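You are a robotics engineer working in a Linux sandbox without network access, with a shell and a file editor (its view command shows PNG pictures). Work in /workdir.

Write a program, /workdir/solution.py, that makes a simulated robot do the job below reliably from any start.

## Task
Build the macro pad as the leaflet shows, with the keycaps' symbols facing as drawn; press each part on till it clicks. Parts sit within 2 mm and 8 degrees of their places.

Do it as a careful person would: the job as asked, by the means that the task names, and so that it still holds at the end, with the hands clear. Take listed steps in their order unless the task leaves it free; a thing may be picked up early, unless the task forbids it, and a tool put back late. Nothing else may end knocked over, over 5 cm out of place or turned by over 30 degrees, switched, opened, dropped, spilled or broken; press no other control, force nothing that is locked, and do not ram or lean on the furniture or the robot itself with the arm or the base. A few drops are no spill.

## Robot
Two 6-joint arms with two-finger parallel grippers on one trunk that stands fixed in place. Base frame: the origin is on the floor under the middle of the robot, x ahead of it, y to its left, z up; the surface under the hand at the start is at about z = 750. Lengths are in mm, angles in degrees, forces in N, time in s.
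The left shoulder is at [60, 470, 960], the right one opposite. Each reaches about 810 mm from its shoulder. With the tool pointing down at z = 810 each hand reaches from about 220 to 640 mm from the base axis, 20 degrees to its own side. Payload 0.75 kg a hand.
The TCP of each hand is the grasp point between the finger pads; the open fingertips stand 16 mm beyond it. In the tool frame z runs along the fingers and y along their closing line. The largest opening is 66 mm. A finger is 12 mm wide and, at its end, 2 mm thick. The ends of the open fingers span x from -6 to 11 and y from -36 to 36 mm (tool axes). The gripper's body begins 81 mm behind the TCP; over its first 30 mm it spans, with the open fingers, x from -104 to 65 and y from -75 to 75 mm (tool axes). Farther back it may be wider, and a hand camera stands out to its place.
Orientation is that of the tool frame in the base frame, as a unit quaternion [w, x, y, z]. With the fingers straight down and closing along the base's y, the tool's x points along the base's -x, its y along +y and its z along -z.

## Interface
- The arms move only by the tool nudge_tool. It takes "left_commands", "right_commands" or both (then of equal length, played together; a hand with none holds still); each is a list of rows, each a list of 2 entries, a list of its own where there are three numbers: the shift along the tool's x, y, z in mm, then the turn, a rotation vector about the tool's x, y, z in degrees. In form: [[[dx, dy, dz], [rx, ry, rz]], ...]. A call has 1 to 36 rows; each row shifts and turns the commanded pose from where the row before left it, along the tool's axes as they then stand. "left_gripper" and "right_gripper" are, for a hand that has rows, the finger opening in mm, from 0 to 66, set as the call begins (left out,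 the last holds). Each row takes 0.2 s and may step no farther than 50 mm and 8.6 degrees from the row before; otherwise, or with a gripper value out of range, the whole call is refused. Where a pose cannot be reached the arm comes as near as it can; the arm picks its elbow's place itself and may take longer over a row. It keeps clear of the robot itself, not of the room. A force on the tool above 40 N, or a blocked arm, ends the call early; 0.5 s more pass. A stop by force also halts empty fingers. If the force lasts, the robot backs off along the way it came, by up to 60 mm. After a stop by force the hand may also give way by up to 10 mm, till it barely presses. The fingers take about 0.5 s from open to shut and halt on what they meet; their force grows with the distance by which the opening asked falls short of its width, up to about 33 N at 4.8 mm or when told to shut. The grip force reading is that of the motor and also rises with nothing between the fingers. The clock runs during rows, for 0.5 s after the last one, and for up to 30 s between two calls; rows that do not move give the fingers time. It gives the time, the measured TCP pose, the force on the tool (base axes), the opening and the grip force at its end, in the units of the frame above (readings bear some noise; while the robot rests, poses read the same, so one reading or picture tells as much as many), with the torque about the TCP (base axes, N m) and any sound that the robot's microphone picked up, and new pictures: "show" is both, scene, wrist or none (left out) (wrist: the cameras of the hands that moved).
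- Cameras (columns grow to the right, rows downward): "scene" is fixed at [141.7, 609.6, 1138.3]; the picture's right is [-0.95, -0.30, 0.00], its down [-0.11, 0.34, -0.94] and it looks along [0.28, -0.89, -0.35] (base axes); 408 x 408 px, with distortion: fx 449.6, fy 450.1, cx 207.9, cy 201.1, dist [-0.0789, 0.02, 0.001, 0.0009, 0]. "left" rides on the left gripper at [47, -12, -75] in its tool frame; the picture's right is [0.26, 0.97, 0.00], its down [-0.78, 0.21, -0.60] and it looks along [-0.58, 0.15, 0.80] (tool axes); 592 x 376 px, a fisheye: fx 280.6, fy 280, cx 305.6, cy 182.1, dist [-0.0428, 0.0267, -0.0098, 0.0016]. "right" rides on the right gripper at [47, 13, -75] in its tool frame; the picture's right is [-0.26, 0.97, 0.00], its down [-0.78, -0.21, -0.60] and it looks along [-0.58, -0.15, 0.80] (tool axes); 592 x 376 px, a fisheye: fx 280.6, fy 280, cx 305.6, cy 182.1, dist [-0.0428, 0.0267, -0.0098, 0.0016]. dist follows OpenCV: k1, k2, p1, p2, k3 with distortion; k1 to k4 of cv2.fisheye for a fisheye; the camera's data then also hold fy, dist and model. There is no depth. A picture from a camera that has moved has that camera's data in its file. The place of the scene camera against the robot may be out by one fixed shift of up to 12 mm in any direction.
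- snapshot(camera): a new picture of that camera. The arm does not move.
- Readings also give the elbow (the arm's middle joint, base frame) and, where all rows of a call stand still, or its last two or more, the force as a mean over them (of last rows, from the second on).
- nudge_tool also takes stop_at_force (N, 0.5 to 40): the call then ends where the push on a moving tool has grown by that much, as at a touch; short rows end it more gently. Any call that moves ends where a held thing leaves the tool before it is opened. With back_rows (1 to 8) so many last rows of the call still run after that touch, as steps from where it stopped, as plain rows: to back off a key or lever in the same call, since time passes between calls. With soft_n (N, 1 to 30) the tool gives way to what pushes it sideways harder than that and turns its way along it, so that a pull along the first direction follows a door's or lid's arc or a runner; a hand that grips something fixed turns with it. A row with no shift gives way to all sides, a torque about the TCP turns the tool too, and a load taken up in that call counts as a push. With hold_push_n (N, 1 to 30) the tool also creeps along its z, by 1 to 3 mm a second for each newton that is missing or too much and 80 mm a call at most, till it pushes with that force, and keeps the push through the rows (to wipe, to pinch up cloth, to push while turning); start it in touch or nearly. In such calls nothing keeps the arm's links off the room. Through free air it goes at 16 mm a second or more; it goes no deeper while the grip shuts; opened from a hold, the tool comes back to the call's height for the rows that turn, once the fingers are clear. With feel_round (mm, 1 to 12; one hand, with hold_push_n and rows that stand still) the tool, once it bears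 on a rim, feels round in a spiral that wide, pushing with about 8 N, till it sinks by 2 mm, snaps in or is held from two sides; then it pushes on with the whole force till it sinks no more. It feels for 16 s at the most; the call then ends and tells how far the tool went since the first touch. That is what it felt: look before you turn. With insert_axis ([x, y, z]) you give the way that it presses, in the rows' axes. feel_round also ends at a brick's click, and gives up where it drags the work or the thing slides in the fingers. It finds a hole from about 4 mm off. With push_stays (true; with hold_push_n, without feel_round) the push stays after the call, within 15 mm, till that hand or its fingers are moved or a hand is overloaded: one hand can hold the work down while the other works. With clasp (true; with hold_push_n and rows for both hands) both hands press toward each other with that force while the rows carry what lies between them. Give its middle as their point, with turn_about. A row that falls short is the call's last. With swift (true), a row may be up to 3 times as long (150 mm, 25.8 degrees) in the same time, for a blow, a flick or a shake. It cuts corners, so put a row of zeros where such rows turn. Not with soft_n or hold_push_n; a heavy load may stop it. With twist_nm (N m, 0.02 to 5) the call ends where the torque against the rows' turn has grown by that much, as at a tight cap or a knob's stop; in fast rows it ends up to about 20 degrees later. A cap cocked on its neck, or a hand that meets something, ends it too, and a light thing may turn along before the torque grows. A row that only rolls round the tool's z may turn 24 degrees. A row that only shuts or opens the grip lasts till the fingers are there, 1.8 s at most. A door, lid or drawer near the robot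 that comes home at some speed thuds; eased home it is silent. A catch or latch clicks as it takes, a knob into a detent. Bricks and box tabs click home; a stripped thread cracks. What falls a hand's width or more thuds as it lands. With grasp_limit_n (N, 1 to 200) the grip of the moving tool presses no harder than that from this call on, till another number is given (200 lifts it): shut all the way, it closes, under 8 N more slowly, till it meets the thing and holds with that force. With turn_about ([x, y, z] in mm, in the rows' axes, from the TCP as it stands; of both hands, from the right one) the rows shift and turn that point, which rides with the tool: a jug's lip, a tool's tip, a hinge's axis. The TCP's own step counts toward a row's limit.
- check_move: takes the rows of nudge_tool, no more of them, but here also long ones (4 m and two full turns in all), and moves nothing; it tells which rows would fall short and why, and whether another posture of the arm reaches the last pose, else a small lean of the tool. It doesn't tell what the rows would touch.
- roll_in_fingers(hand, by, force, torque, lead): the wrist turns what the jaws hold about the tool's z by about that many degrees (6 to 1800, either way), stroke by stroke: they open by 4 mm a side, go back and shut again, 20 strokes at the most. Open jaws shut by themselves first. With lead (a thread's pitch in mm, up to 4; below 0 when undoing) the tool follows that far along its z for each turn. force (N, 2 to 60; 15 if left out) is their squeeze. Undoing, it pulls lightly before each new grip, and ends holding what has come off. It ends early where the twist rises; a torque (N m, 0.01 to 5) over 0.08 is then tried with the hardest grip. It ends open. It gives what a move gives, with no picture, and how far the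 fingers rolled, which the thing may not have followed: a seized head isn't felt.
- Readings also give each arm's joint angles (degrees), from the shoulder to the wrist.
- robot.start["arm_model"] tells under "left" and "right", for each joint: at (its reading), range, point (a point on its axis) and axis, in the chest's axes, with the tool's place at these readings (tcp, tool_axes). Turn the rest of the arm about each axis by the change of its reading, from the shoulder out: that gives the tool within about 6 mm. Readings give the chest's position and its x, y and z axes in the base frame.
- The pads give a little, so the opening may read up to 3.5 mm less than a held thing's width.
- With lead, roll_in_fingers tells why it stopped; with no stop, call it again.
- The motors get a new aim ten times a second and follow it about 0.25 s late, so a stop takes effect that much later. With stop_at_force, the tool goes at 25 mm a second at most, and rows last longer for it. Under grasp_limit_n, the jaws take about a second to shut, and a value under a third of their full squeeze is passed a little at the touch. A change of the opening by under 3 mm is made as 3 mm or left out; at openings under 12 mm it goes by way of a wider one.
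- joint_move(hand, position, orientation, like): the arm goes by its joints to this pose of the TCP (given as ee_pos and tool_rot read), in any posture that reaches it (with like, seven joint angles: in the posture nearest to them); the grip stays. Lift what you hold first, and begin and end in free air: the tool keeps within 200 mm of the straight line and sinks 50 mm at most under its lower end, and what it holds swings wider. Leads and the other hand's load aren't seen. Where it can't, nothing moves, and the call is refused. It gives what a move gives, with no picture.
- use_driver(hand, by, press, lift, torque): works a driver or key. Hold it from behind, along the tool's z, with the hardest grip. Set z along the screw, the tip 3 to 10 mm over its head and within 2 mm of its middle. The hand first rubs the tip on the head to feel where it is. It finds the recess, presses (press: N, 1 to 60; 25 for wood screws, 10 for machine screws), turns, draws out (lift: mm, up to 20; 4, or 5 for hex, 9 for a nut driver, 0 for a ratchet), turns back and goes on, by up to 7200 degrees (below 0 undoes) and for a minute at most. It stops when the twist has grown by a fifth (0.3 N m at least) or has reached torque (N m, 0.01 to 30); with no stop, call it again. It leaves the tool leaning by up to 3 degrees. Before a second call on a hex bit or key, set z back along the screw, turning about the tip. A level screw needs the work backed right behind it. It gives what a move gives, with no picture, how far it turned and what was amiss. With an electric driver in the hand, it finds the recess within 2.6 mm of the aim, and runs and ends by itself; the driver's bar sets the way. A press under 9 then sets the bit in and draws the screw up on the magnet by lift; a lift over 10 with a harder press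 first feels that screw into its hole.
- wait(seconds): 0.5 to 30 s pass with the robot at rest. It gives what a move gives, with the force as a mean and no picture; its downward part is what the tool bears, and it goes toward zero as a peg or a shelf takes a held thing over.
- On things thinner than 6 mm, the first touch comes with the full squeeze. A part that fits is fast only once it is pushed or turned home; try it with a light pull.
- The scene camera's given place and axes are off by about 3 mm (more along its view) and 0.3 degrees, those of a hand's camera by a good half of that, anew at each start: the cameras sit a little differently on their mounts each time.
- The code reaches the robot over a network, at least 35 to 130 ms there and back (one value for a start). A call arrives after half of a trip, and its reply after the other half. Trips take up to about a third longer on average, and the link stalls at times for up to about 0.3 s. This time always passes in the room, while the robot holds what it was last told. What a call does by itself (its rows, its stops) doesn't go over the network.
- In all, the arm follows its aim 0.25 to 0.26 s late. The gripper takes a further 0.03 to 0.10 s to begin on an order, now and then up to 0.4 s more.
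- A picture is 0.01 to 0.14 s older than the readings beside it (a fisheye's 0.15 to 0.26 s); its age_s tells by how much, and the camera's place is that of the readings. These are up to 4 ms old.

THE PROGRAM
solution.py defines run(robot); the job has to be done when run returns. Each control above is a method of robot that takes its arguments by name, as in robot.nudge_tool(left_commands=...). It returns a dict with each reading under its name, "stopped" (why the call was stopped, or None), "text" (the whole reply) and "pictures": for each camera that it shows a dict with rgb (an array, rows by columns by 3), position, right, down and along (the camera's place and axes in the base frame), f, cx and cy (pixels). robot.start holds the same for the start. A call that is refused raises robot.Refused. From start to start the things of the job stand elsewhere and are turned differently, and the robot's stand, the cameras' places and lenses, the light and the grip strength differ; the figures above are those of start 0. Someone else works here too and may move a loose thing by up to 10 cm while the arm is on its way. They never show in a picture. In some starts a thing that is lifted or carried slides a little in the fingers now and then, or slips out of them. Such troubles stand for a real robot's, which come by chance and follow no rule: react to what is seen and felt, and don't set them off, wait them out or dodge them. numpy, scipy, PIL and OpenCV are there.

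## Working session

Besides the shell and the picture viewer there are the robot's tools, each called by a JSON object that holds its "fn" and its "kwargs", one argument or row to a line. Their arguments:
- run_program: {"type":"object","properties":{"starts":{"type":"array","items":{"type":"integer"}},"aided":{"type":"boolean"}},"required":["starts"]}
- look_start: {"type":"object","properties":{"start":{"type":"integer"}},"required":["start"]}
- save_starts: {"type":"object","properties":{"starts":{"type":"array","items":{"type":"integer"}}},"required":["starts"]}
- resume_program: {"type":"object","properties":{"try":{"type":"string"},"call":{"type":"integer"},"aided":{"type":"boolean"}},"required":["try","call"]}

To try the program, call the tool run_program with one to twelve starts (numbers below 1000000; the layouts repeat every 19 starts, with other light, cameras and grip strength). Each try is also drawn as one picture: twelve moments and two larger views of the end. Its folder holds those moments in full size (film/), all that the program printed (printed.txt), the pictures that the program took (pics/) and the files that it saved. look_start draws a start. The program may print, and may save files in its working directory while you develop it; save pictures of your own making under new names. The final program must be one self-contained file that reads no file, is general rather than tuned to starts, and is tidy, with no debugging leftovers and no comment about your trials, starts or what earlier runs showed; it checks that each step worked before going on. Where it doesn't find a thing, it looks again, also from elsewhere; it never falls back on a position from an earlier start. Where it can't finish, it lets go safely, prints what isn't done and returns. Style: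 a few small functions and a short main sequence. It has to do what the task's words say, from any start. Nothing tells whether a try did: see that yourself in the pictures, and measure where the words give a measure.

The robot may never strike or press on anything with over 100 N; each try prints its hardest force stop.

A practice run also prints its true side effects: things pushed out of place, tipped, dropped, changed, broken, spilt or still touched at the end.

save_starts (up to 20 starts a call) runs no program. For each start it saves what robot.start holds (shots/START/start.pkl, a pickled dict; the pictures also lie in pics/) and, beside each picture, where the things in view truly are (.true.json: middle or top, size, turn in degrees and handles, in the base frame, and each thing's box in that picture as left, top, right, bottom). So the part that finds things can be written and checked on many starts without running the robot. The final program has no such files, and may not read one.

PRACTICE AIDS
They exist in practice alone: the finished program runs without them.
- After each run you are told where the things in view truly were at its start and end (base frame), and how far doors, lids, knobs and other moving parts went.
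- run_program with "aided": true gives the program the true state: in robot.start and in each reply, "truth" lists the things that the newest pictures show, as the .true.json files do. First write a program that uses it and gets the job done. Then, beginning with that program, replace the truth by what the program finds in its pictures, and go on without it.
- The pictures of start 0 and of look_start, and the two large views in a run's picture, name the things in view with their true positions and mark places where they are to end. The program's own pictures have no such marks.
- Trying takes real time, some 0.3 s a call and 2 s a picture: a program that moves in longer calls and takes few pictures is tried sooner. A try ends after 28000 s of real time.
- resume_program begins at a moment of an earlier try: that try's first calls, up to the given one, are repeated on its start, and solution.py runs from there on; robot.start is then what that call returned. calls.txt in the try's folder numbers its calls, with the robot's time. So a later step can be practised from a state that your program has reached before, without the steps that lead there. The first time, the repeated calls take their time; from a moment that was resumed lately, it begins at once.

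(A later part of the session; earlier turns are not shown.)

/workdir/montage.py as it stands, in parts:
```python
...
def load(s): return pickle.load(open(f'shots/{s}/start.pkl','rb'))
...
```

{"fn": "run_program", "kwargs": {
  "starts": [0],
  "aided": true
}}

```text
start 0: the program ran to its end; ended at 34 s after 15 calls; force stops 0; side effects: none; picture: runs/003_start0/film.png
truly, at the start (base frame, mm): key switch middle [435.0, 125.0, 768.0], turned -90.0 degrees; key switch middle [435.0, 90.0, 768.0], turned -90.0 degrees; key switch middle [435.0, 55.0, 768.0], turned -90.0 degrees; key switch middle [435.0, 20.0, 768.0], turned -90.0 degrees; key switch middle [375.0, 125.0, 768.0], turned -90.0 degrees; key switch middle [375.0, 90.0, 768.0], turned -90.0 degrees; key switch middle [375.0, 55.0, 768.0], turned -90.0 degrees; key switch middle [375.0, 20.0, 768.0], turned -90.0 degrees; red keycap middle [387.0, -301.0, 764.0], turned -90.0 degrees; orange keycap middle [447.0, -203.0, 764.0], turned -90.0 degrees; yellow keycap middle [327.0, -252.0, 764.0], turned -90.0 degrees; green keycap middle [447.0, -301.0, 764.0], turned -90.0 degrees; teal keycap middle [447.0, -252.0, 764.0], turned -90.0 degrees; blue keycap middle [327.0, -203.0, 764.0], turned -90.0 degrees; purple keycap middle [387.0, -252.0, 764.0], turned -90.0 degrees; white keycap middle [387.0, -203.0, 764.0], turned -90.0 degrees
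truly, at the end (base frame, mm): key switch middle [435.0, 125.0, 768.0], turned -90.0 degrees; key switch middle [435.0, 90.0, 768.0], turned -90.0 degrees; key switch middle [435.0, 55.0, 768.0], turned -90.0 degrees; key switch middle [435.0, 20.0, 768.0], turned -90.0 degrees; key switch middle [375.0, 125.0, 768.0], turned -90.0 degrees; key switch middle [375.0, 90.0, 768.0], turned -90.0 degrees; key switch middle [375.0, 55.0, 768.0], turned -90.0 degrees; key switch middle [375.0, 20.0, 768.0], turned -90.0 degrees; red keycap middle [387.0, -301.0, 764.0], turned -90.0 degrees; orange keycap middle [447.0, -203.0, 764.0], turned -90.0 degrees; yellow keycap middle [327.0, -252.0, 764.0], turned -90.0 degrees; green keycap middle [447.0, -301.0, 764.0], turned -90.0 degrees; teal keycap middle [447.0, -252.0, 764.0], turned -90.0 degrees; blue keycap middle [327.0, -203.0, 764.0], turned -90.0 degrees; purple keycap middle [387.0, -252.0, 764.0], turned -90.0 degrees; white keycap middle [387.0, -203.0, 764.0], turned -90.0 degrees
 0.0, 1.0, 0.0]
left_contact_force: [2.2, -2.1, -1.2]
left_mean force: [2.36, -2.57, -0.84]
left_wrist_torque: [0.04, 0.02, 0.0]
left_opening: 65.9
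left_finger_force: 0.0
left_joint angles: [42.4, -3.5, 0.0, 111.7, 0.4, 72.2, 42.3]
left_elbow: [89.9, 441.8, 1262.9]
right_ee_pos: [301.2, -254.2, 945.0]
right_tool_rot: [-0.001, -0.002, 1.0, 0.002]
right_contact_force: [5.2, 4.7, -1.5]
right_mean force: [5.86, 5.44, -0.96]
right_wrist_torque: [0.13, -0.29, 0.05]
right_opening: 65.9
right_finger_force: 0.0
right_joint angles: [41.7, -2.3, 0.0, 115.4, 0.3, 66.9, 41.3]
right_elbow: [95.0, -439.0, 1262.0]
right joints allow a turn about the tool's z of: [130.0, -210.0]
chest position: [-0.1, 0.1, 960.0]
chest axes: [[1.0, 0.0, 0.0], [0.0, 1.0, 0.0], [0.0, 0.0, 1.0]]
cmd [390.  70. 820.] 
 clock: 31.8
left_ee_pos: [389.8, 69.5, 823.3]
left_tool_rot: [-0.003, 0.0, 1.0, -0.002]
left_contact_force: [-7.7, 9.3, 0.6]
left_mean force: [-6.51, 8.11, 0.93]
left_wrist_torque: [-0.22, -0.09, -0.01]
left_opening: 65.9
left_finger_force: 0.1
left_joint angles: [50.4, 41.8, 0.0, 71.9, 0.4, 66.4, 50.2]
left_elbow: [216.1, 282.0, 1144.0]
right_ee_pos: [300.7, -254.7, 944.9]
right_tool_rot: [-0.001, -0.002, 1.0, 0.002]
right_contact_force: [5.7, 5.5, -1.6]
right_mean force: [5.53, 4.72, -1.76]
right_wrist_torque: [0.11, -0.25, -0.01]
right_opening: 65.9
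right_finger_force: 0.0
right_joint angles: [41.7, -2.4, 0.0, 115.5, 0.3, 67.0, 41.3]
right_elbow: [95.0, -439.0, 1262.0]
left joints allow a turn about the tool's z of: [220.0, -120.0]
chest position: [-0.1, 0.1, 960.0]
chest axes: [[1.0, 0.0, 0.0], [0.0, 1.0, 0.0], [0.0, 0.0, 1.0]]
cmd [300. 100. 810.] 
 clock: 33.6
left_ee_pos: [298.7, 98.3, 804.0]
left_tool_rot: [-0.006, 0.0, 1.0, 0.006]
left_contact_force: [6.4, -9.7, -4.1]
left_mean force: [5.59, -8.32, -3.86]
left_wrist_torque: [0.1, 0.15, 0.06]
left_opening: 65.9
left_finger_force: 0.1
left_joint angles: [57.2, 31.3, 0.0, 96.0, 0.3, 53.8, 56.9]
left_elbow: [172.2, 295.9, 1185.0]
right_ee_pos: [300.4, -254.9, 945.0]
right_tool_rot: [-0.002, -0.002, 1.0, 0.002]
right_contact_force: [4.6, 4.6, -1.1]
right_mean force: [4.85, 4.51, -1.66]
right_wrist_torque: [0.11, -0.2, -0.02]
right_opening: 65.9
right_finger_force: 0.1
right_joint angles: [41.7, -2.4, 0.0, 115.5, 0.3, 67.0, 41.3]
right_elbow: [95.0, -439.0, 1262.0]
left joints allow a turn about the tool's z of: [230.0, -110.0]
chest position: [-0.1, 0.1, 960.0]
chest axes: [[1.0, 0.0, 0.0], [0.0, 1.0, 0.0], [0.0, 0.0, 1.0]]
```

```bash
cd /workdir; ls runs/003_start0 runs/003_start0/pics; cat runs/003_start0/calls.txt; grep -E "cmd|right_ee_pos|right_tool_rot" runs/003_start0/printed.txt | head -40; cat > mont.py <<'E'
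import cv2, numpy as np, sys
# usage: mont.py out ncols scale files...
out=sys.argv[1];n=int(sys.argv[2]);sc=float(sys.argv[3]);ims=[]
for f in sys.argv[4:]:
    im=cv2.imread(f)
    if 'left' in f or 'right' in f: im=im[::-1,::-1].copy()
    im=cv2.resize(im,None,fx=sc,fy=sc,interpolation=cv2.INTER_CUBIC)
    cv2.putText(im,f.split('/')[-1][:-4],(5,18),0,.6,(0,255,0),1)
    ims.append(im)
H=max(i.shape[0] for i in ims);W=max(i.shape[1] for i in ims)
ims=[cv2.copyMakeBorder(i,0,H-i.shape[0],0,W-i.shape[1],0) for i in ims]
while len(ims)%n: ims.append(ims[0]*0)
cv2.imwrite(out,np.vstack([np.hstack(ims[i:i+n]) for i in range(0,len(ims),n)]))
E
python3 mont.py v/a.png 3 1 $(ls runs/003_start0/pics/*.png | grep -v 000_)
```

```text
runs/003_start0:
calls.txt
film
film.png
pics
printed.txt
solution.py

runs/003_start0/pics:
000_left.json
000_left.png
000_right.json
000_right.png
000_scene.json
000_scene.png
002_right.json
002_right.png
004_right.json
004_right.png
005_right.json
005_right.png
006_right.json
006_right.png
008_right.json
008_right.png
009_right.json
009_right.png
010_right.json
010_right.png
012_right.json
012_right.png
013_right.json
013_right.png
014_right.json
014_right.png
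016_right.json
016_right.png
019_left.json
019_left.png
020_left.json
020_left.png
1 2.4 s nudge_tool
2 5.0 s nudge_tool
3 6.9 s nudge_tool
4 9.1 s nudge_tool
5 11.0 s nudge_tool
6 12.9 s nudge_tool
7 14.8 s nudge_tool
8 17.3 s nudge_tool
9 18.9 s nudge_tool
10 20.6 s nudge_tool
11 22.6 s nudge_tool
12 25.5 s nudge_tool
13 28.5 s nudge_tool
14 31.8 s nudge_tool
15 33.6 s nudge_tool
cmd [300. 250. 970.] 
right_ee_pos: [319.1, -150.7, 1018.9]
right_tool_rot: [-0.004, -0.002, 1.0, -0.007]
cmd [ 470. -170.  920.] 
right_ee_pos: [470.0, -169.0, 926.3]
right_tool_rot: [0.301, 0.004, 0.954, 0.002]
cmd [ 440. -170.  850.] 
right_ee_pos: [442.0, -168.8, 856.6]
right_tool_rot: [0.302, 0.005, 0.953, 0.001]
cmd [470. -60. 920.] 
right_ee_pos: [467.8, -62.6, 921.1]
right_tool_rot: [0.3, 0.002, 0.954, -0.002]
cmd [440. -60. 850.] 
right_ee_pos: [440.8, -59.0, 855.8]
right_tool_rot: [0.302, 0.004, 0.953, 0.0]
cmd [470.  50. 920.] 
right_ee_pos: [471.1, 44.6, 923.9]
right_tool_rot: [0.305, 0.003, 0.952, 0.004]
cmd [440.  50. 850.] 
right_ee_pos: [437.5, 42.3, 831.0]
right_tool_rot: [0.293, -0.002, 0.956, -0.015]
cmd [380. -80. 900.] 
right_ee_pos: [378.8, -84.5, 886.3]
right_tool_rot: [-0.004, -0.001, 1.0, -0.004]
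cmd [390. -80. 830.] 
right_ee_pos: [388.0, -83.4, 831.7]
right_tool_rot: [0.003, -0.002, 1.0, 0.003]
cmd [ 390. -130.  820.] 
right_ee_pos: [386.8, -136.3, 809.8]
right_tool_rot: [-0.007, -0.001, 1.0, -0.006]
cmd [ 400. -250.  820.] 
right_ee_pos: [397.0, -255.9, 811.9]
right_tool_rot: [-0.008, -0.001, 1.0, -0.001]
cmd [300. -60. 810.] 
right_ee_pos: [297.1, -67.3, 811.4]
right_tool_rot: [0.001, -0.003, 1.0, 0.002]
cmd [ 300. -250.  950.] 
right_ee_pos: [301.2, -254.2, 945.0]
right_tool_rot: [-0.001, -0.002, 1.0, 0.002]
cmd [390.  70. 820.] 
```

View /workdir/v/a.png

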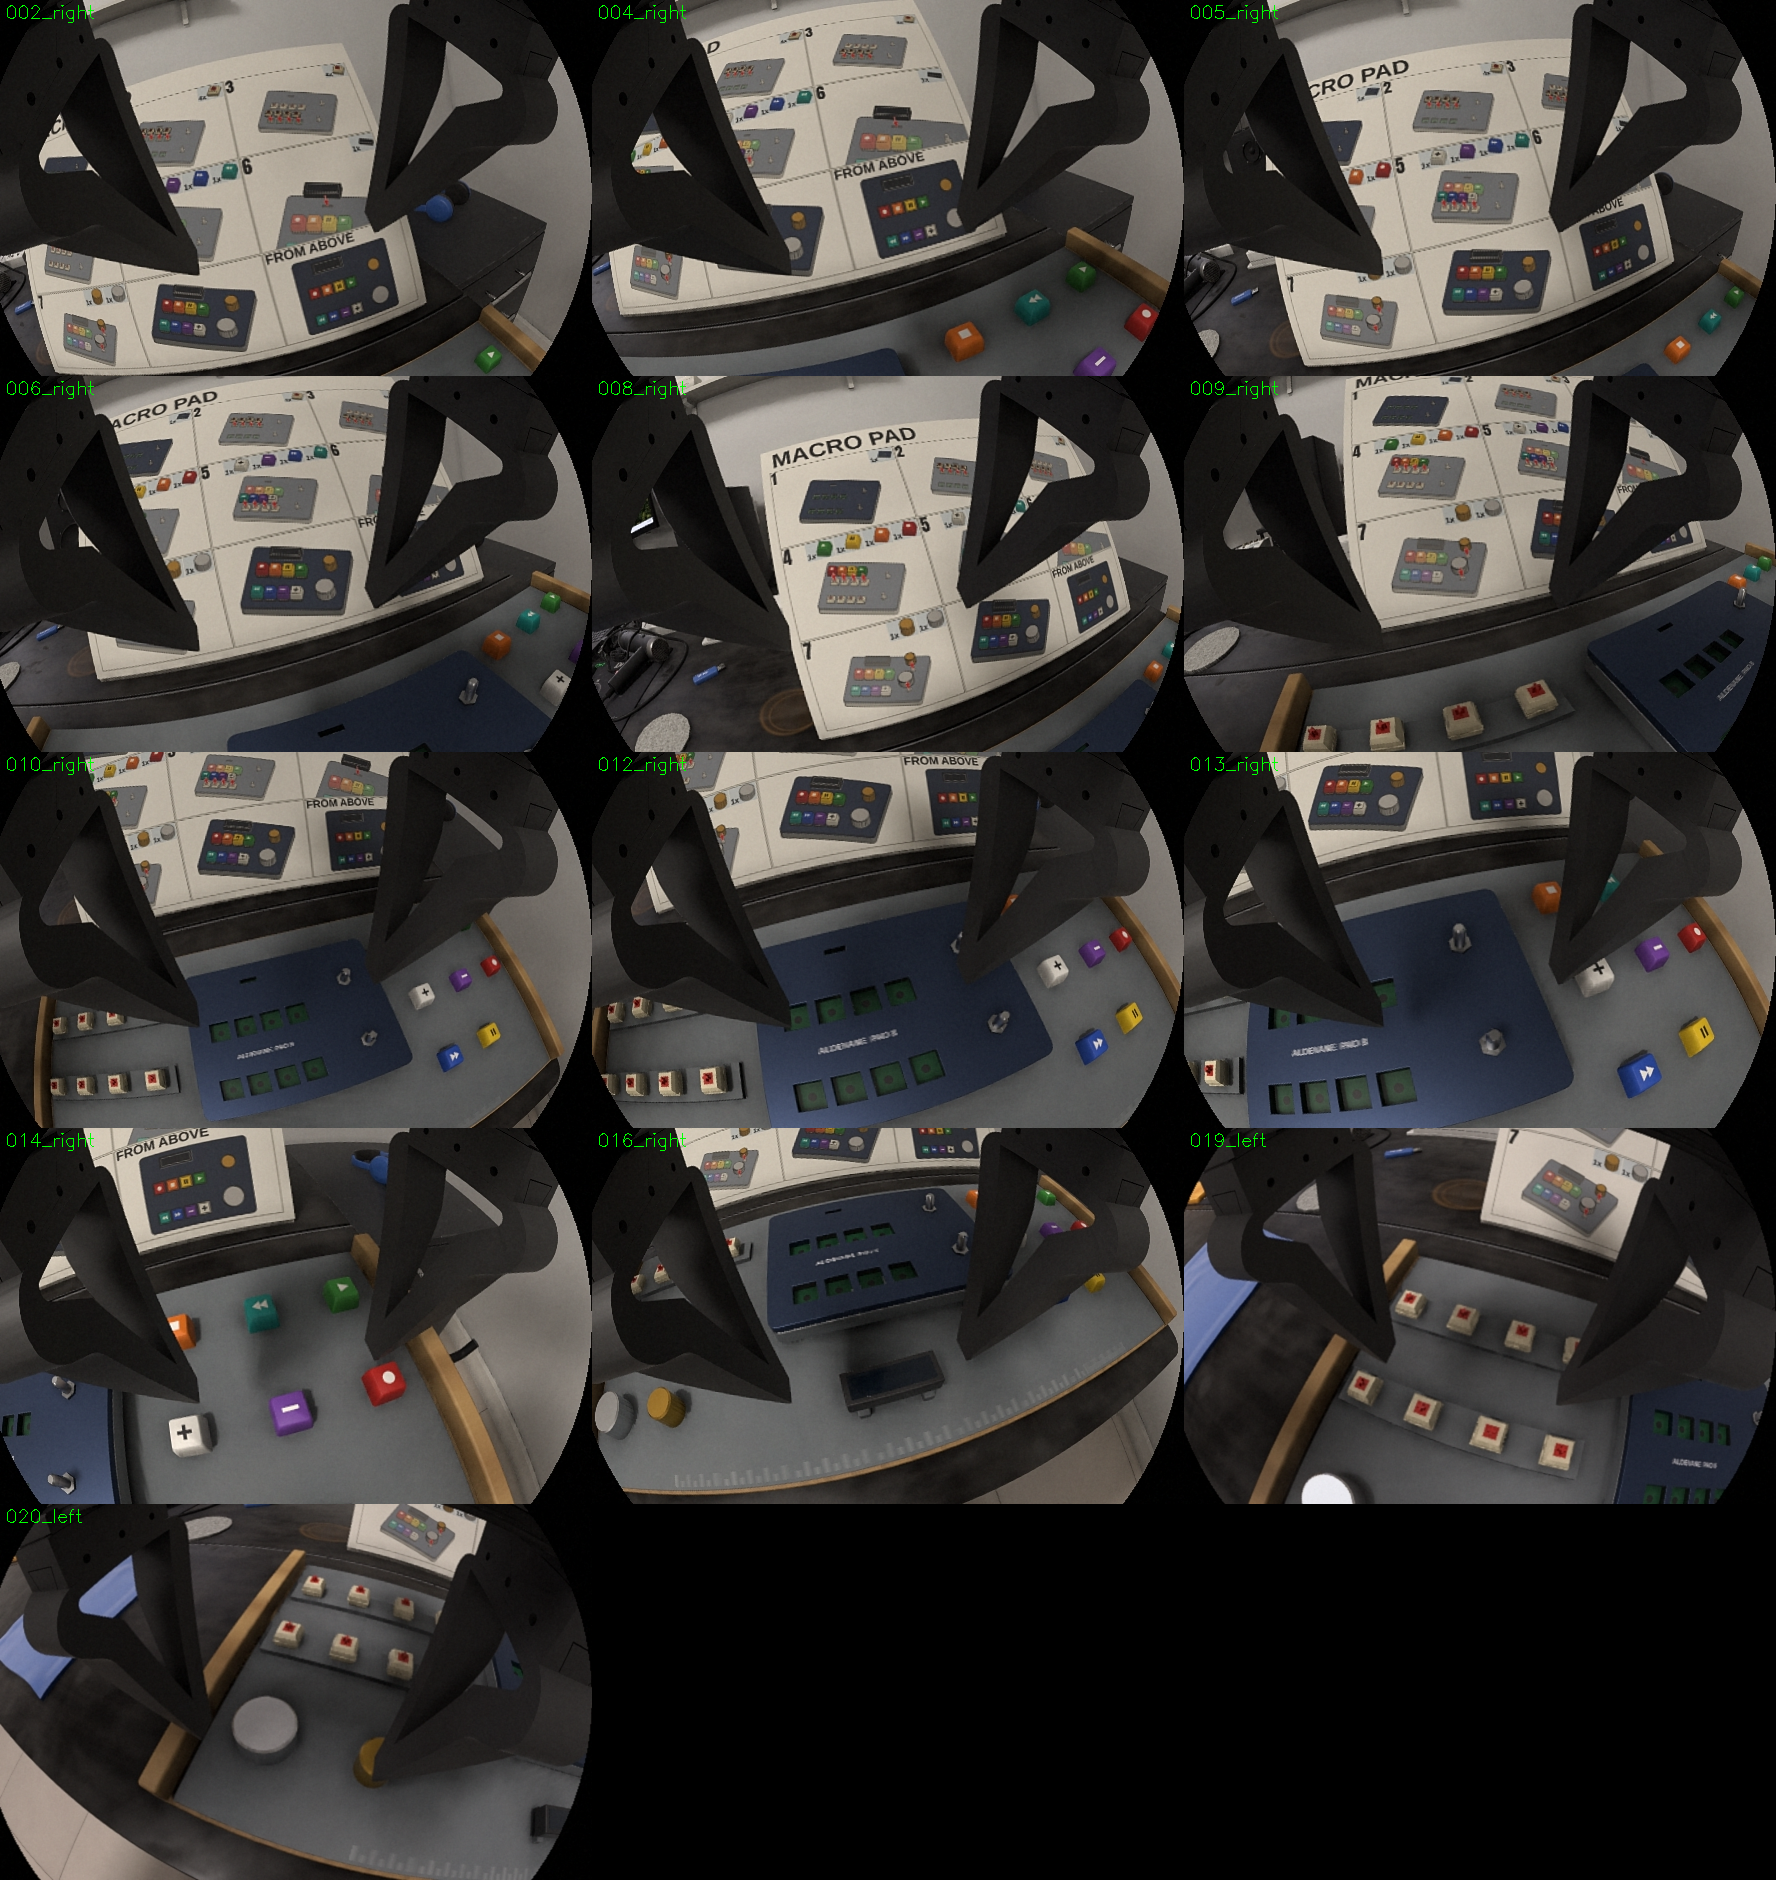

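```bash
cd /workdir; cat > crop.py <<'E'
import cv2, numpy as np, sys
# crop.py out scale file x0 y0 x1 y1 (coords in flipped picture) ...
out=sys.argv[1];sc=float(sys.argv[2]);a=sys.argv[3:];ims=[]
for i in range(0,len(a),5):
    im=cv2.imread(a[i])
    if 'left' in a[i] or 'right' in a[i]: im=im[::-1,::-1]
    x0,y0,x1,y1=map(int,a[i+1:i+5])
    ims.append(cv2.resize(im[y0:y1,x0:x1],None,fx=sc,fy=sc,interpolation=cv2.INTER_CUBIC))
H=max(i.shape[0] for i in ims)
cv2.imwrite(out,np.hstack([cv2.copyMakeBorder(i,0,H-i.shape[0],0,4,0) for i in ims]))
E
P=runs/003_start0/pics; python3 crop.py v/a.png 6 $P/014_right.png 120 0 290 120  $P/004_right.png 240 90 380 270; python3 crop.py v/b.png 4 $P/014_right.png 140 130 440 350 $P/016_right.png 230 200 370 310
```

```text
(no output)
```

View /workdir/v/a.png

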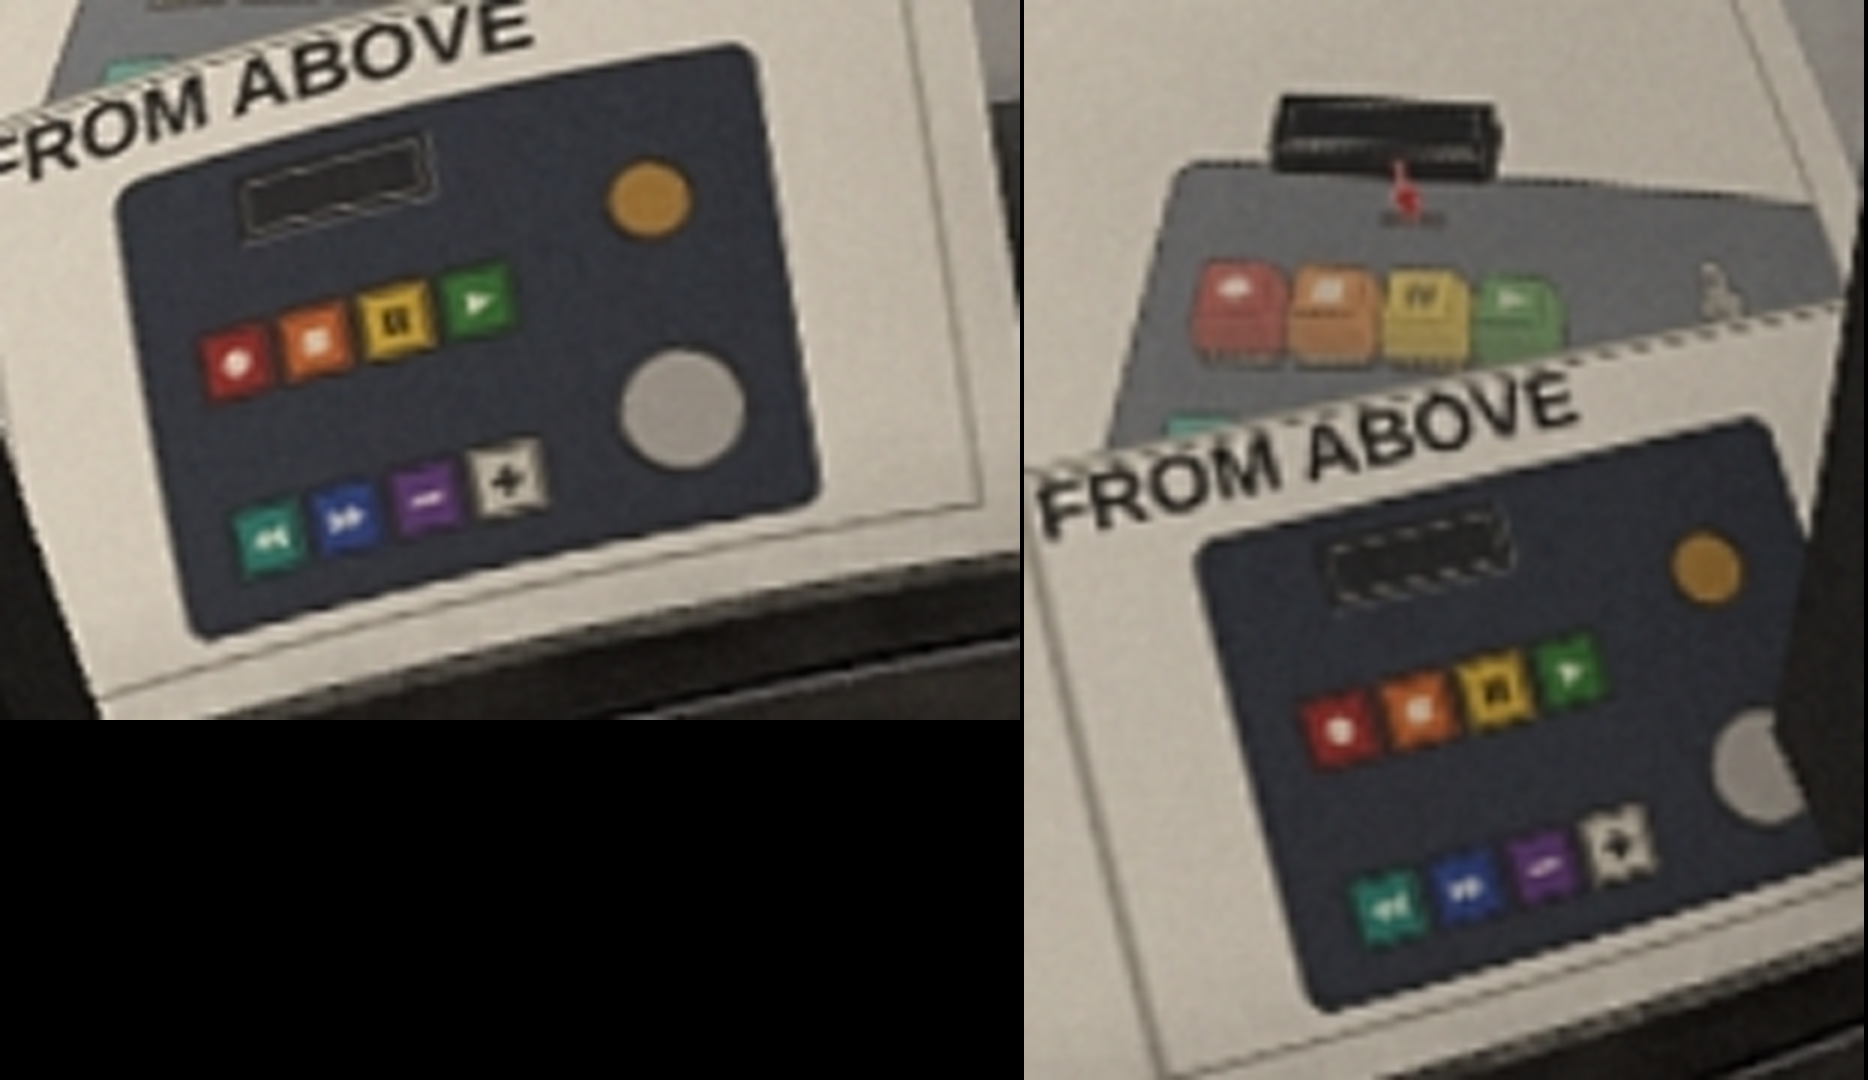

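View /workdir/v/b.png

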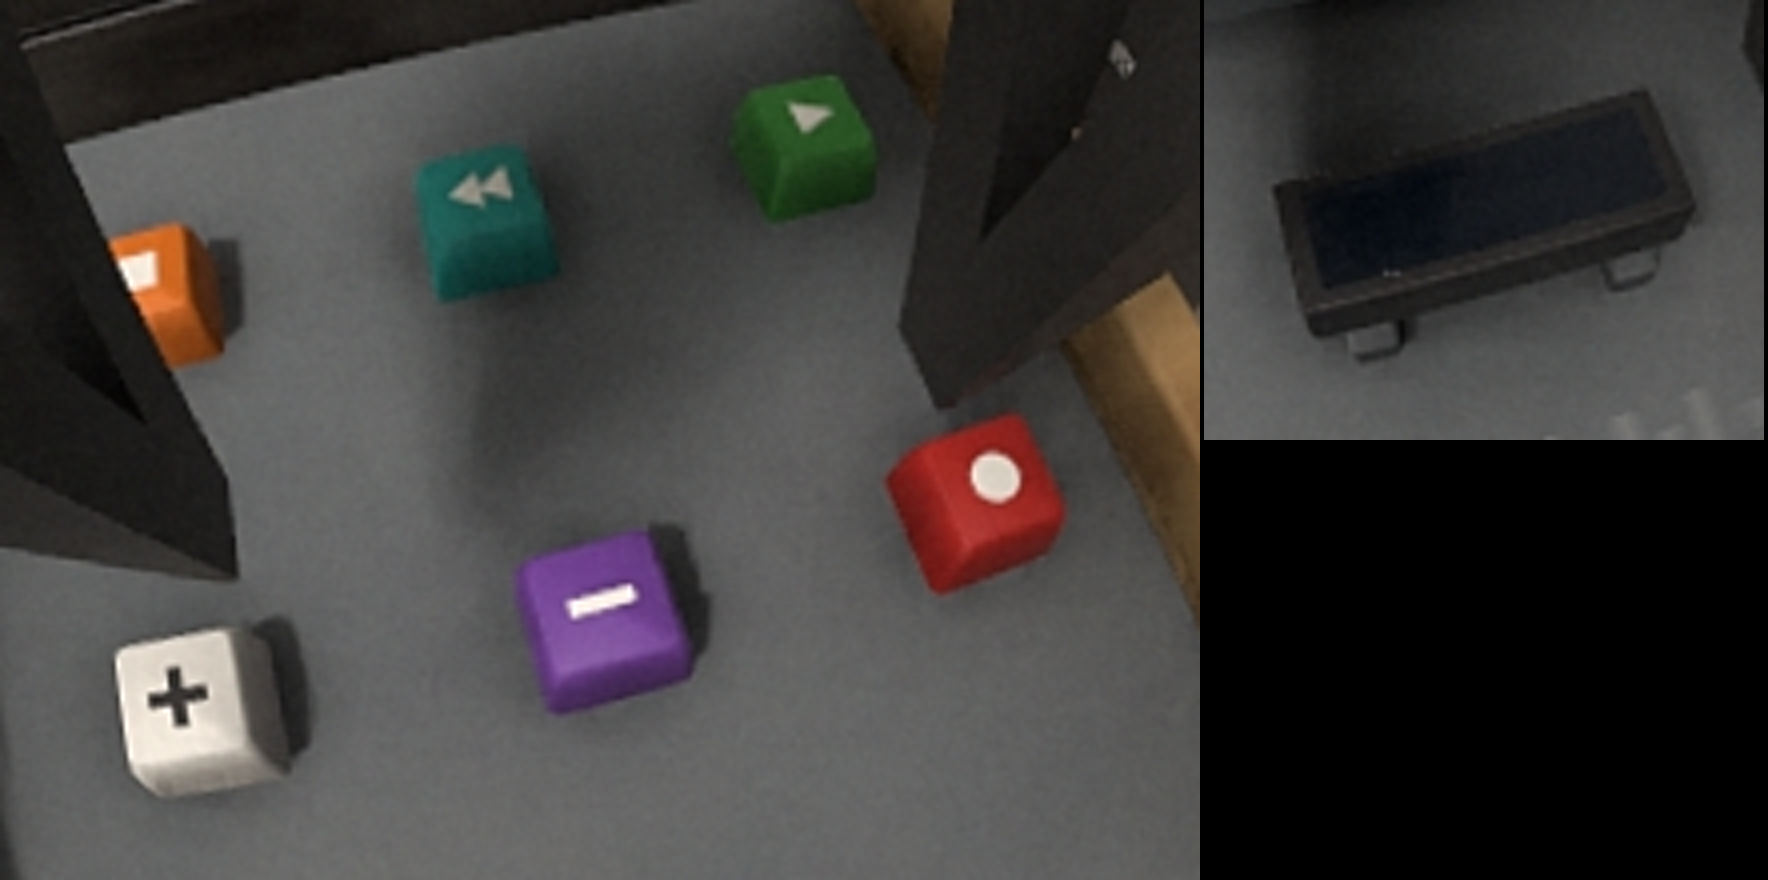

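View /workdir/runs/003_start0/film.png

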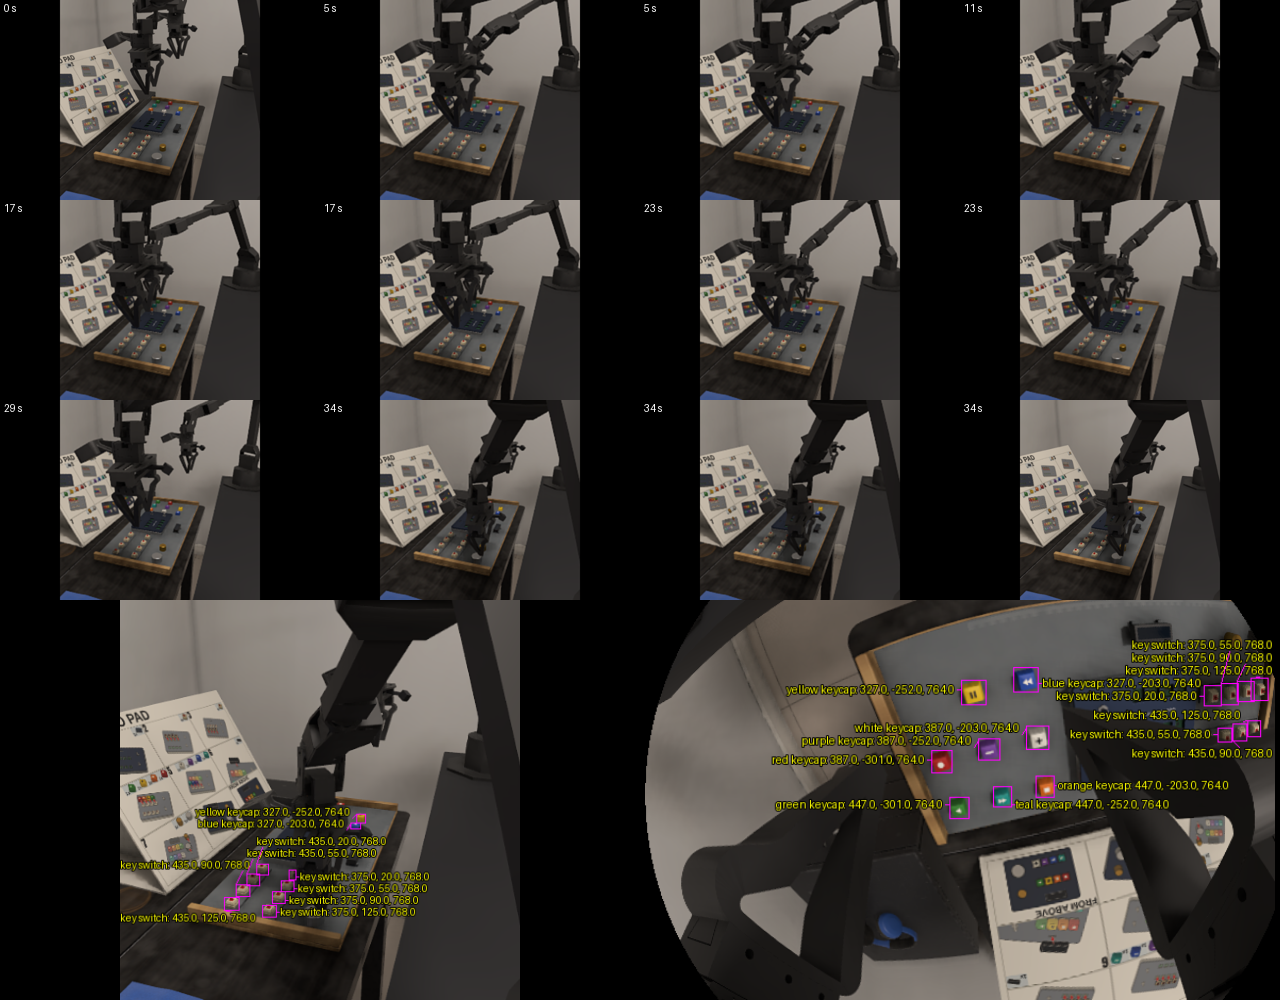

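```bash
cd /workdir; python3 -c "
import pickle,json,numpy as np
np.set_printoptions(suppress=True,precision=1,linewidth=200)
for s in range(19):
    d=pickle.load(open(f'shots/{s}/start.pkl','rb'))
    t=json.load(open(f'shots/{s}/pics/000_scene.true.json'))['things']
    o=np.array(t[0]['centre'])-[435,125,768]
    m=d['arm_model']
    L=np.array(m['left']['point']);R=np.array(m['right']['point'])
    print(s,o,d['chest position'],L[1],R[1],np.linalg.norm(L[3]-L[1]).round(1),np.linalg.norm(L[5]-L[3]).round(1),d['left_ee_pos'],d['right_ee_pos'], 'f',d['left']['f'],d['right']['f'],d['left']['cx'],d['right']['cx'])
    def dist(p,S): return np.hypot(*(np.array(p)+o[:2]-S[:2])).round()
    pts={'sw far':(435,20),'sw l':(435,125),'hole l':(425,-45),'hole r':(425,-105),'cap':(447,-203),'knob':(315,100),'disp':(305,-80)}
    print('   ',{k:(int(dist(p,L[1])),int(dist(p,R[1]))) for k,p in pts.items()})
"

```

```text
Traceback (most recent call last):
  File "<string>", line 10, in <module>
    print(s,o,d['chest position'],L[1],R[1],np.linalg.norm(L[3]-L[1]).round(1),np.linalg.norm(L[5]-L[3]).round(1),d['left_ee_pos'],d['right_ee_pos'], 'f',d['left']['f'],d['right']['f'],d['left']['cx'],d['right']['cx'])
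                                                                                                                                                          ~^^^^^^^^
KeyError: 'left'
```

```bash
cd /workdir; python3 -c "
import pickle,json,numpy as np
np.set_printoptions(suppress=True,precision=1,linewidth=200)
for s in range(19):
    d=pickle.load(open(f'shots/{s}/start.pkl','rb'))
    t=json.load(open(f'shots/{s}/pics/000_scene.true.json'))['things']
    o=np.array(t[0]['centre'])-[435,125,768]
    m=d['arm_model'];P=d['pictures']
    L=np.array(m['left']['point']);R=np.array(m['right']['point'])
    print(s,o,d['chest position'],L[1],R[1],np.linalg.norm(L[3]-L[1]).round(1),np.linalg.norm(L[5]-L[3]).round(1),d['left_ee_pos'],d['right_ee_pos'], 'f',P['left']['f'],P['right']['f'],P['left']['cx'],P['right']['cx'])
    def dist(p,S): return np.hypot(*(np.array(p)+o[:2]-S[:2])).round()
    pts={'sw far':(435,20),'sw l':(435,125),'hole l':(425,-45),'hole r':(425,-105),'cap':(447,-203),'knob':(315,100),'disp':(305,-80)}
    print('   ',{k:(int(dist(p,L[1])),int(dist(p,R[1]))) for k,p in pts.items()})
"; python3 -c "
import pickle
print(list(pickle.load(open('/workdir/shots/0/start.pkl','rb')).keys()))"; sed -n 1,60p runs/003_start0/printed.txt

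```

```text
0 [0. 0. 0.] [-0.1, 0.1, 960.0] [ 60. 470.   0.] [  60. -470.    0.] 305.8 300.0 [342.0, 84.0, 970.7] [319.0, -150.7, 1018.9] f 280.6 280.6 305.6 305.6
    {'sw far': (586, 617), 'sw l': (510, 703), 'hole l': (631, 560), 'hole r': (681, 516), 'cap': (776, 470), 'knob': (449, 624), 'disp': (602, 461)}
1 [150.  50.   0.] [-0.2, 0.1, 959.8] [ 60. 470.   0.] [  60. -470.    0.] 305.9 300.0 [390.4, 145.4, 971.1] [389.5, -148.0, 971.6] f 280.6 280.6 305.6 305.6
    {'sw far': (660, 753), 'sw l': (602, 832), 'hole l': (694, 701), 'hole r': (735, 661), 'cap': (822, 624), 'knob': (516, 741), 'disp': (637, 591)}
2 [100.   0.   0.] [0.2, -0.2, 960.0] [ 60. 470.   0.] [  60. -470.    0.] 305.8 300.0 [269.7, 104.0, 1063.8] [344.5, -236.1, 1047.5] f 280.6 280.6 305.6 305.6
    {'sw far': (654, 682), 'sw l': (587, 761), 'hole l': (694, 630), 'hole r': (739, 591), 'cap': (831, 555), 'knob': (513, 672), 'disp': (649, 521)}
3 [ 50. -49.   0.] [0.2, -0.0, 960.0] [ 60. 470.   0.] [  60. -470.    0.] 305.9 300.0 [339.9, 93.7, 1007.4] [439.5, -304.4, 994.1] f 280.6 280.6 305.6 305.6
    {'sw far': (655, 612), 'sw l': (580, 692), 'hole l': (700, 560), 'hole r': (749, 522), 'cap': (844, 488), 'knob': (518, 604), 'disp': (668, 451)}
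4 [100.   0.   0.] [0.1, 0.2, 960.2] [ 60. 470.   0.] [  60. -470.    0.] 305.8 300.0 [337.6, 101.9, 971.5] [308.0, -172.9, 1087.1] f 280.6 280.6 305.6 305.6
    {'sw far': (654, 682), 'sw l': (587, 761), 'hole l': (694, 630), 'hole r': (739, 591), 'cap': (831, 555), 'knob': (513, 672), 'disp': (649, 521)}
5 [50.  0.  0.] [-0.1, 0.1, 960.2] [ 60. 470.   0.] [  60. -470.    0.] 305.9 300.0 [336.7, 103.7, 1010.5] [350.6, -226.5, 1062.6] f 280.6 280.6 305.6 305.6
    {'sw far': (619, 649), 'sw l': (547, 731), 'hole l': (661, 594), 'hole r': (709, 553), 'cap': (802, 512), 'knob': (480, 646), 'disp': (624, 489)}
6 [  0. -49.   0.] [0.1, 0.1, 960.3] [ 60. 470.   0.] [  60. -470.    0.] 305.8 300.0 [349.9, 42.7, 1010.2] [407.9, -368.8, 1012.4] f 280.6 280.6 305.6 305.6
    {'sw far': (624, 579), 'sw l': (544, 662), 'hole l': (672, 524), 'hole r': (723, 483), 'cap': (819, 444), 'knob': (490, 580), 'disp': (647, 420)}
7 [  0. 101.   0.] [-0.1, -0.2, 960.0] [ 60. 470.   0.] [  60. -470.    0.] 305.8 300.0 [338.3, 246.1, 1093.5] [331.7, -120.5, 1052.6] f 280.6 280.6 305.6 305.6
    {'sw far': (512, 700), 'sw l': (447, 791), 'hole l': (552, 640), 'hole r': (598, 592), 'cap': (691, 534), 'knob': (371, 718), 'disp': (511, 549)}
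8 [ 0. 50.  0.] [-0.1, -0.0, 960.1] [ 60. 470.   0.] [  60. -470.    0.] 305.8 300.1 [311.6, 167.9, 1091.8] [315.5, -158.4, 1075.1] f 280.6 280.6 305.6 305.6
    {'sw far': (548, 657), 'sw l': (477, 746), 'hole l': (591, 599), 'hole r': (639, 553), 'cap': (733, 500), 'knob': (409, 670), 'disp': (557, 504)}
9 [50. 50.  0.] [-0.2, 0.0, 959.9] [ 60. 470.   0.] [  60. -470.    0.] 305.9 300.1 [380.0, 171.7, 994.5] [389.5, -147.2, 971.0] f 280.6 280.6 305.6 305.6
    {'sw far': (584, 687), 'sw l': (517, 772), 'hole l': (623, 631), 'hole r': (669, 587), 'cap': (761, 540), 'knob': (442, 691), 'disp': (581, 530)}
10 [150.  51.   0.] [-0.1, -0.0, 959.9] [ 60. 470.   0.] [  60. -470.    0.] 305.8 300.0 [371.8, 188.9, 994.0] [262.4, -119.6, 1077.0] f 280.6 280.6 305.6 305.6
    {'sw far': (659, 754), 'sw l': (602, 832), 'hole l': (693, 701), 'hole r': (735, 662), 'cap': (822, 624), 'knob': (516, 741), 'disp': (636, 592)}
11 [0. 0. 0.] [-0.1, -0.1, 959.9] [ 60. 470.   0.] [  60. -470.    0.] 305.9 299.9 [273.6, 93.6, 1075.6] [412.9, -258.0, 1034.5] f 280.6 280.6 305.6 305.6
    {'sw far': (586, 617), 'sw l': (510, 703), 'hole l': (631, 560), 'hole r': (681, 516), 'cap': (776, 470), 'knob': (449, 624), 'disp': (602, 461)}
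12 [ 50. 100.   0.] [0.1, -0.2, 960.1] [ 60. 470.   0.] [  60. -470.    0.] 305.9 300.0 [351.4, 224.6, 1019.1] [328.1, -129.2, 1041.7] f 280.6 280.6 305.6 305.6
    {'sw far': (551, 727), 'sw l': (491, 815), 'hole l': (587, 669), 'hole r': (631, 623), 'cap': (721, 571), 'knob': (407, 736), 'disp': (538, 572)}
13 [150.   0.   0.] [-0.0, -0.0, 959.9] [ 60. 470.   0.] [  60. -470.    0.] 305.8 300.0 [334.2, 111.7, 1032.9] [316.0, -157.7, 1076.1] f 280.6 280.6 305.6 305.6
    {'sw far': (691, 718), 'sw l': (628, 794), 'hole l': (728, 668), 'hole r': (772, 631), 'cap': (861, 600), 'knob': (549, 699), 'disp': (677, 555)}
14 [0. 0. 0.] [0.1, -0.0, 959.9] [ 60. 470.   0.] [  60. -470.    0.] 305.8 300.1 [336.6, 106.2, 1048.0] [368.6, -194.6, 1010.7] f 280.6 280.6 305.6 305.6
    {'sw far': (586, 617), 'sw l': (510, 703), 'hole l': (631, 560), 'hole r': (681, 516), 'cap': (776, 470), 'knob': (449, 624), 'disp': (602, 461)}
15 [100. 100.   0.] [-0.1, -0.2, 960.1] [ 60. 470.   0.] [  60. -470.    0.] 305.9 300.0 [378.4, 175.3, 971.2] [269.6, -102.5, 1071.8] f 280.6 280.6 305.6 305.6
    {'sw far': (590, 757), 'sw l': (534, 842), 'hole l': (623, 701), 'hole r': (665, 658), 'cap': (752, 610), 'knob': (446, 758), 'disp': (567, 599)}
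16 [  0. 150.   0.] [0.0, -0.1, 960.1] [ 60. 470.   0.] [  60. -470.    0.] 305.9 300.1 [374.8, 321.8, 1062.1] [351.9, -17.0, 969.5] f 280.6 280.6 305.6 305.6
    {'sw far': (480, 742), 'sw l': (423, 834), 'hole l': (516, 681), 'hole r': (560, 631), 'cap': (651, 569), 'knob': (337, 764), 'disp': (469, 593)}
17 [50. 50.  0.] [-0.1, -0.1, 960.3] [ 60. 470.   0.] [  60. -470.    0.] 305.9 299.9 [326.6, 134.3, 1040.9] [334.9, -110.4, 1028.7] f 280.6 280.6 305.6 305.6
    {'sw far': (584, 687), 'sw l': (517, 772), 'hole l': (623, 631), 'hole r': (669, 587), 'cap': (761, 540), 'knob': (442, 691), 'disp': (581, 530)}
18 [-50.  50.   0.] [0.2, 0.1, 959.9] [ 60. 470.   0.] [  60. -470.    0.] 305.8 300.0 [395.0, 133.0, 971.6] [318.4, -152.2, 1024.8] f 280.6 280.6 305.6 305.6
    {'sw far': (515, 630), 'sw l': (439, 722), 'hole l': (562, 570), 'hole r': (612, 521), 'cap': (708, 463), 'knob': (380, 653), 'disp': (537, 481)}
['stopped', 'text', 'clock', 'left_ee_pos', 'left_tool_rot', 'left_contact_force', 'left_wrist_torque', 'left_opening', 'left_finger_force', 'left_joint angles', 'left_elbow', 'right_ee_pos', 'right_tool_rot', 'right_contact_force', 'right_wrist_torque', 'right_opening', 'right_finger_force', 'right_joint angles', 'right_elbow', 'chest position', 'chest axes', 'pictures', 'arm_model']
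cmd [300. 250. 970.] 
 clock: 2.4
left_ee_pos: [299.8, 248.8, 969.2]
left_tool_rot: [-0.005, 0.0, 1.0, 0.001]
left_contact_force: [5.5, -5.9, 0.5]
left_mean force: [5.86, -5.46, 0.91]
left_wrist_torque: [0.19, 0.11, -0.03]
left_opening: 65.9
left_finger_force: 0.0
left_joint angles: [42.5, -3.1, 0.0, 111.4, 0.3, 72.3, 42.3]
left_elbow: [91.9, 440.9, 1263.0]
right_ee_pos: [319.1, -150.7, 1018.9]
right_tool_rot: [-0.004, -0.002, 1.0, -0.007]
right_contact_force: [0.2, -0.3, 0.1]
right_mean force: [0.1, 0.04, -0.04]
right_wrist_torque: [0.04, 0.08, 0.0]
right_opening: 65.9
right_finger_force: 0.0
right_joint angles: [51.0, 10.9, 0.0, 83.8, -0.1, 86.2, 50.7]
right_elbow: [132.9, -380.0, 1243.0]
left joints allow a turn about the tool's z of: [210.0, -130.0]
chest position: [-0.1, 0.1, 960.0]
chest axes: [[1.0, 0.0, 0.0], [0.0, 1.0, 0.0], [0.0, 0.0, 1.0]]
cmd [ 470. -170.  920.] 
 clock: 5.0
left_ee_pos: [299.6, 249.0, 969.1]
left_tool_rot: [-0.005, 0.0, 1.0, 0.001]
left_contact_force: [5.5, -5.0, 0.8]
left_mean force: [6.02, -5.02, 0.68]
left_wrist_torque: [0.14, 0.08, -0.01]
left_opening: 65.9
left_finger_force: 0.2
left_joint angles: [42.5, -3.2, 0.0, 111.4, 0.3, 72.3, 42.3]
left_elbow: [91.9, 440.9, 1263.0]
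right_ee_pos: [470.0, -169.0, 926.3]
right_tool_rot: [0.301, 0.004, 0.954, 0.002]
right_contact_force: [0.7, 1.3, 4.4]
right_mean force: [0.97, 1.4, 3.75]
right_wrist_torque: [-0.13, 0.12, -0.17]
right_opening: 65.9
right_finger_force: 0.1
right_joint angles: [45.5, 18.9, 0.0, 97.8, -36.5, 43.3, 68.5]
right_elbow: [167.9, -360.0, 1223.9]
right joints allow a turn about the tool's z of: [100.0, -240.0]
chest position: [-0.1, 0.1, 960.0]
chest axes: [[1.0, 0.0, 0.0], [0.0, 1.0, 0.0], [0.0, 0.0, 1.0]]
cmd [ 440. -170.  850.] 
 clock: 6.9
left_ee_pos: [299.5, 249.2, 969.1]
left_tool_rot: [-0.005, 0.0, 1.0, 0.001]
left_contact_force: [5.5, -4.8, 0.3]
left_mean force: [5.04, -4.99, 0.3]
left_wrist_torque: [0.15, 0.09, -0.02]
left_opening: 65.9
left_finger_force: 0.0
left_joint angles: [42.5, -3.2, 0.0, 111.5, 0.3, 72.2, 42.3]
left_elbow: [91.9, 440.9, 1263.0]
right_ee_pos: [442.0, -168.8, 856.6]
right_tool_rot: [0.302, 0.005, 0.953, 0.001]
right_contact_force: [1.1, 1.3, 3.8]
```

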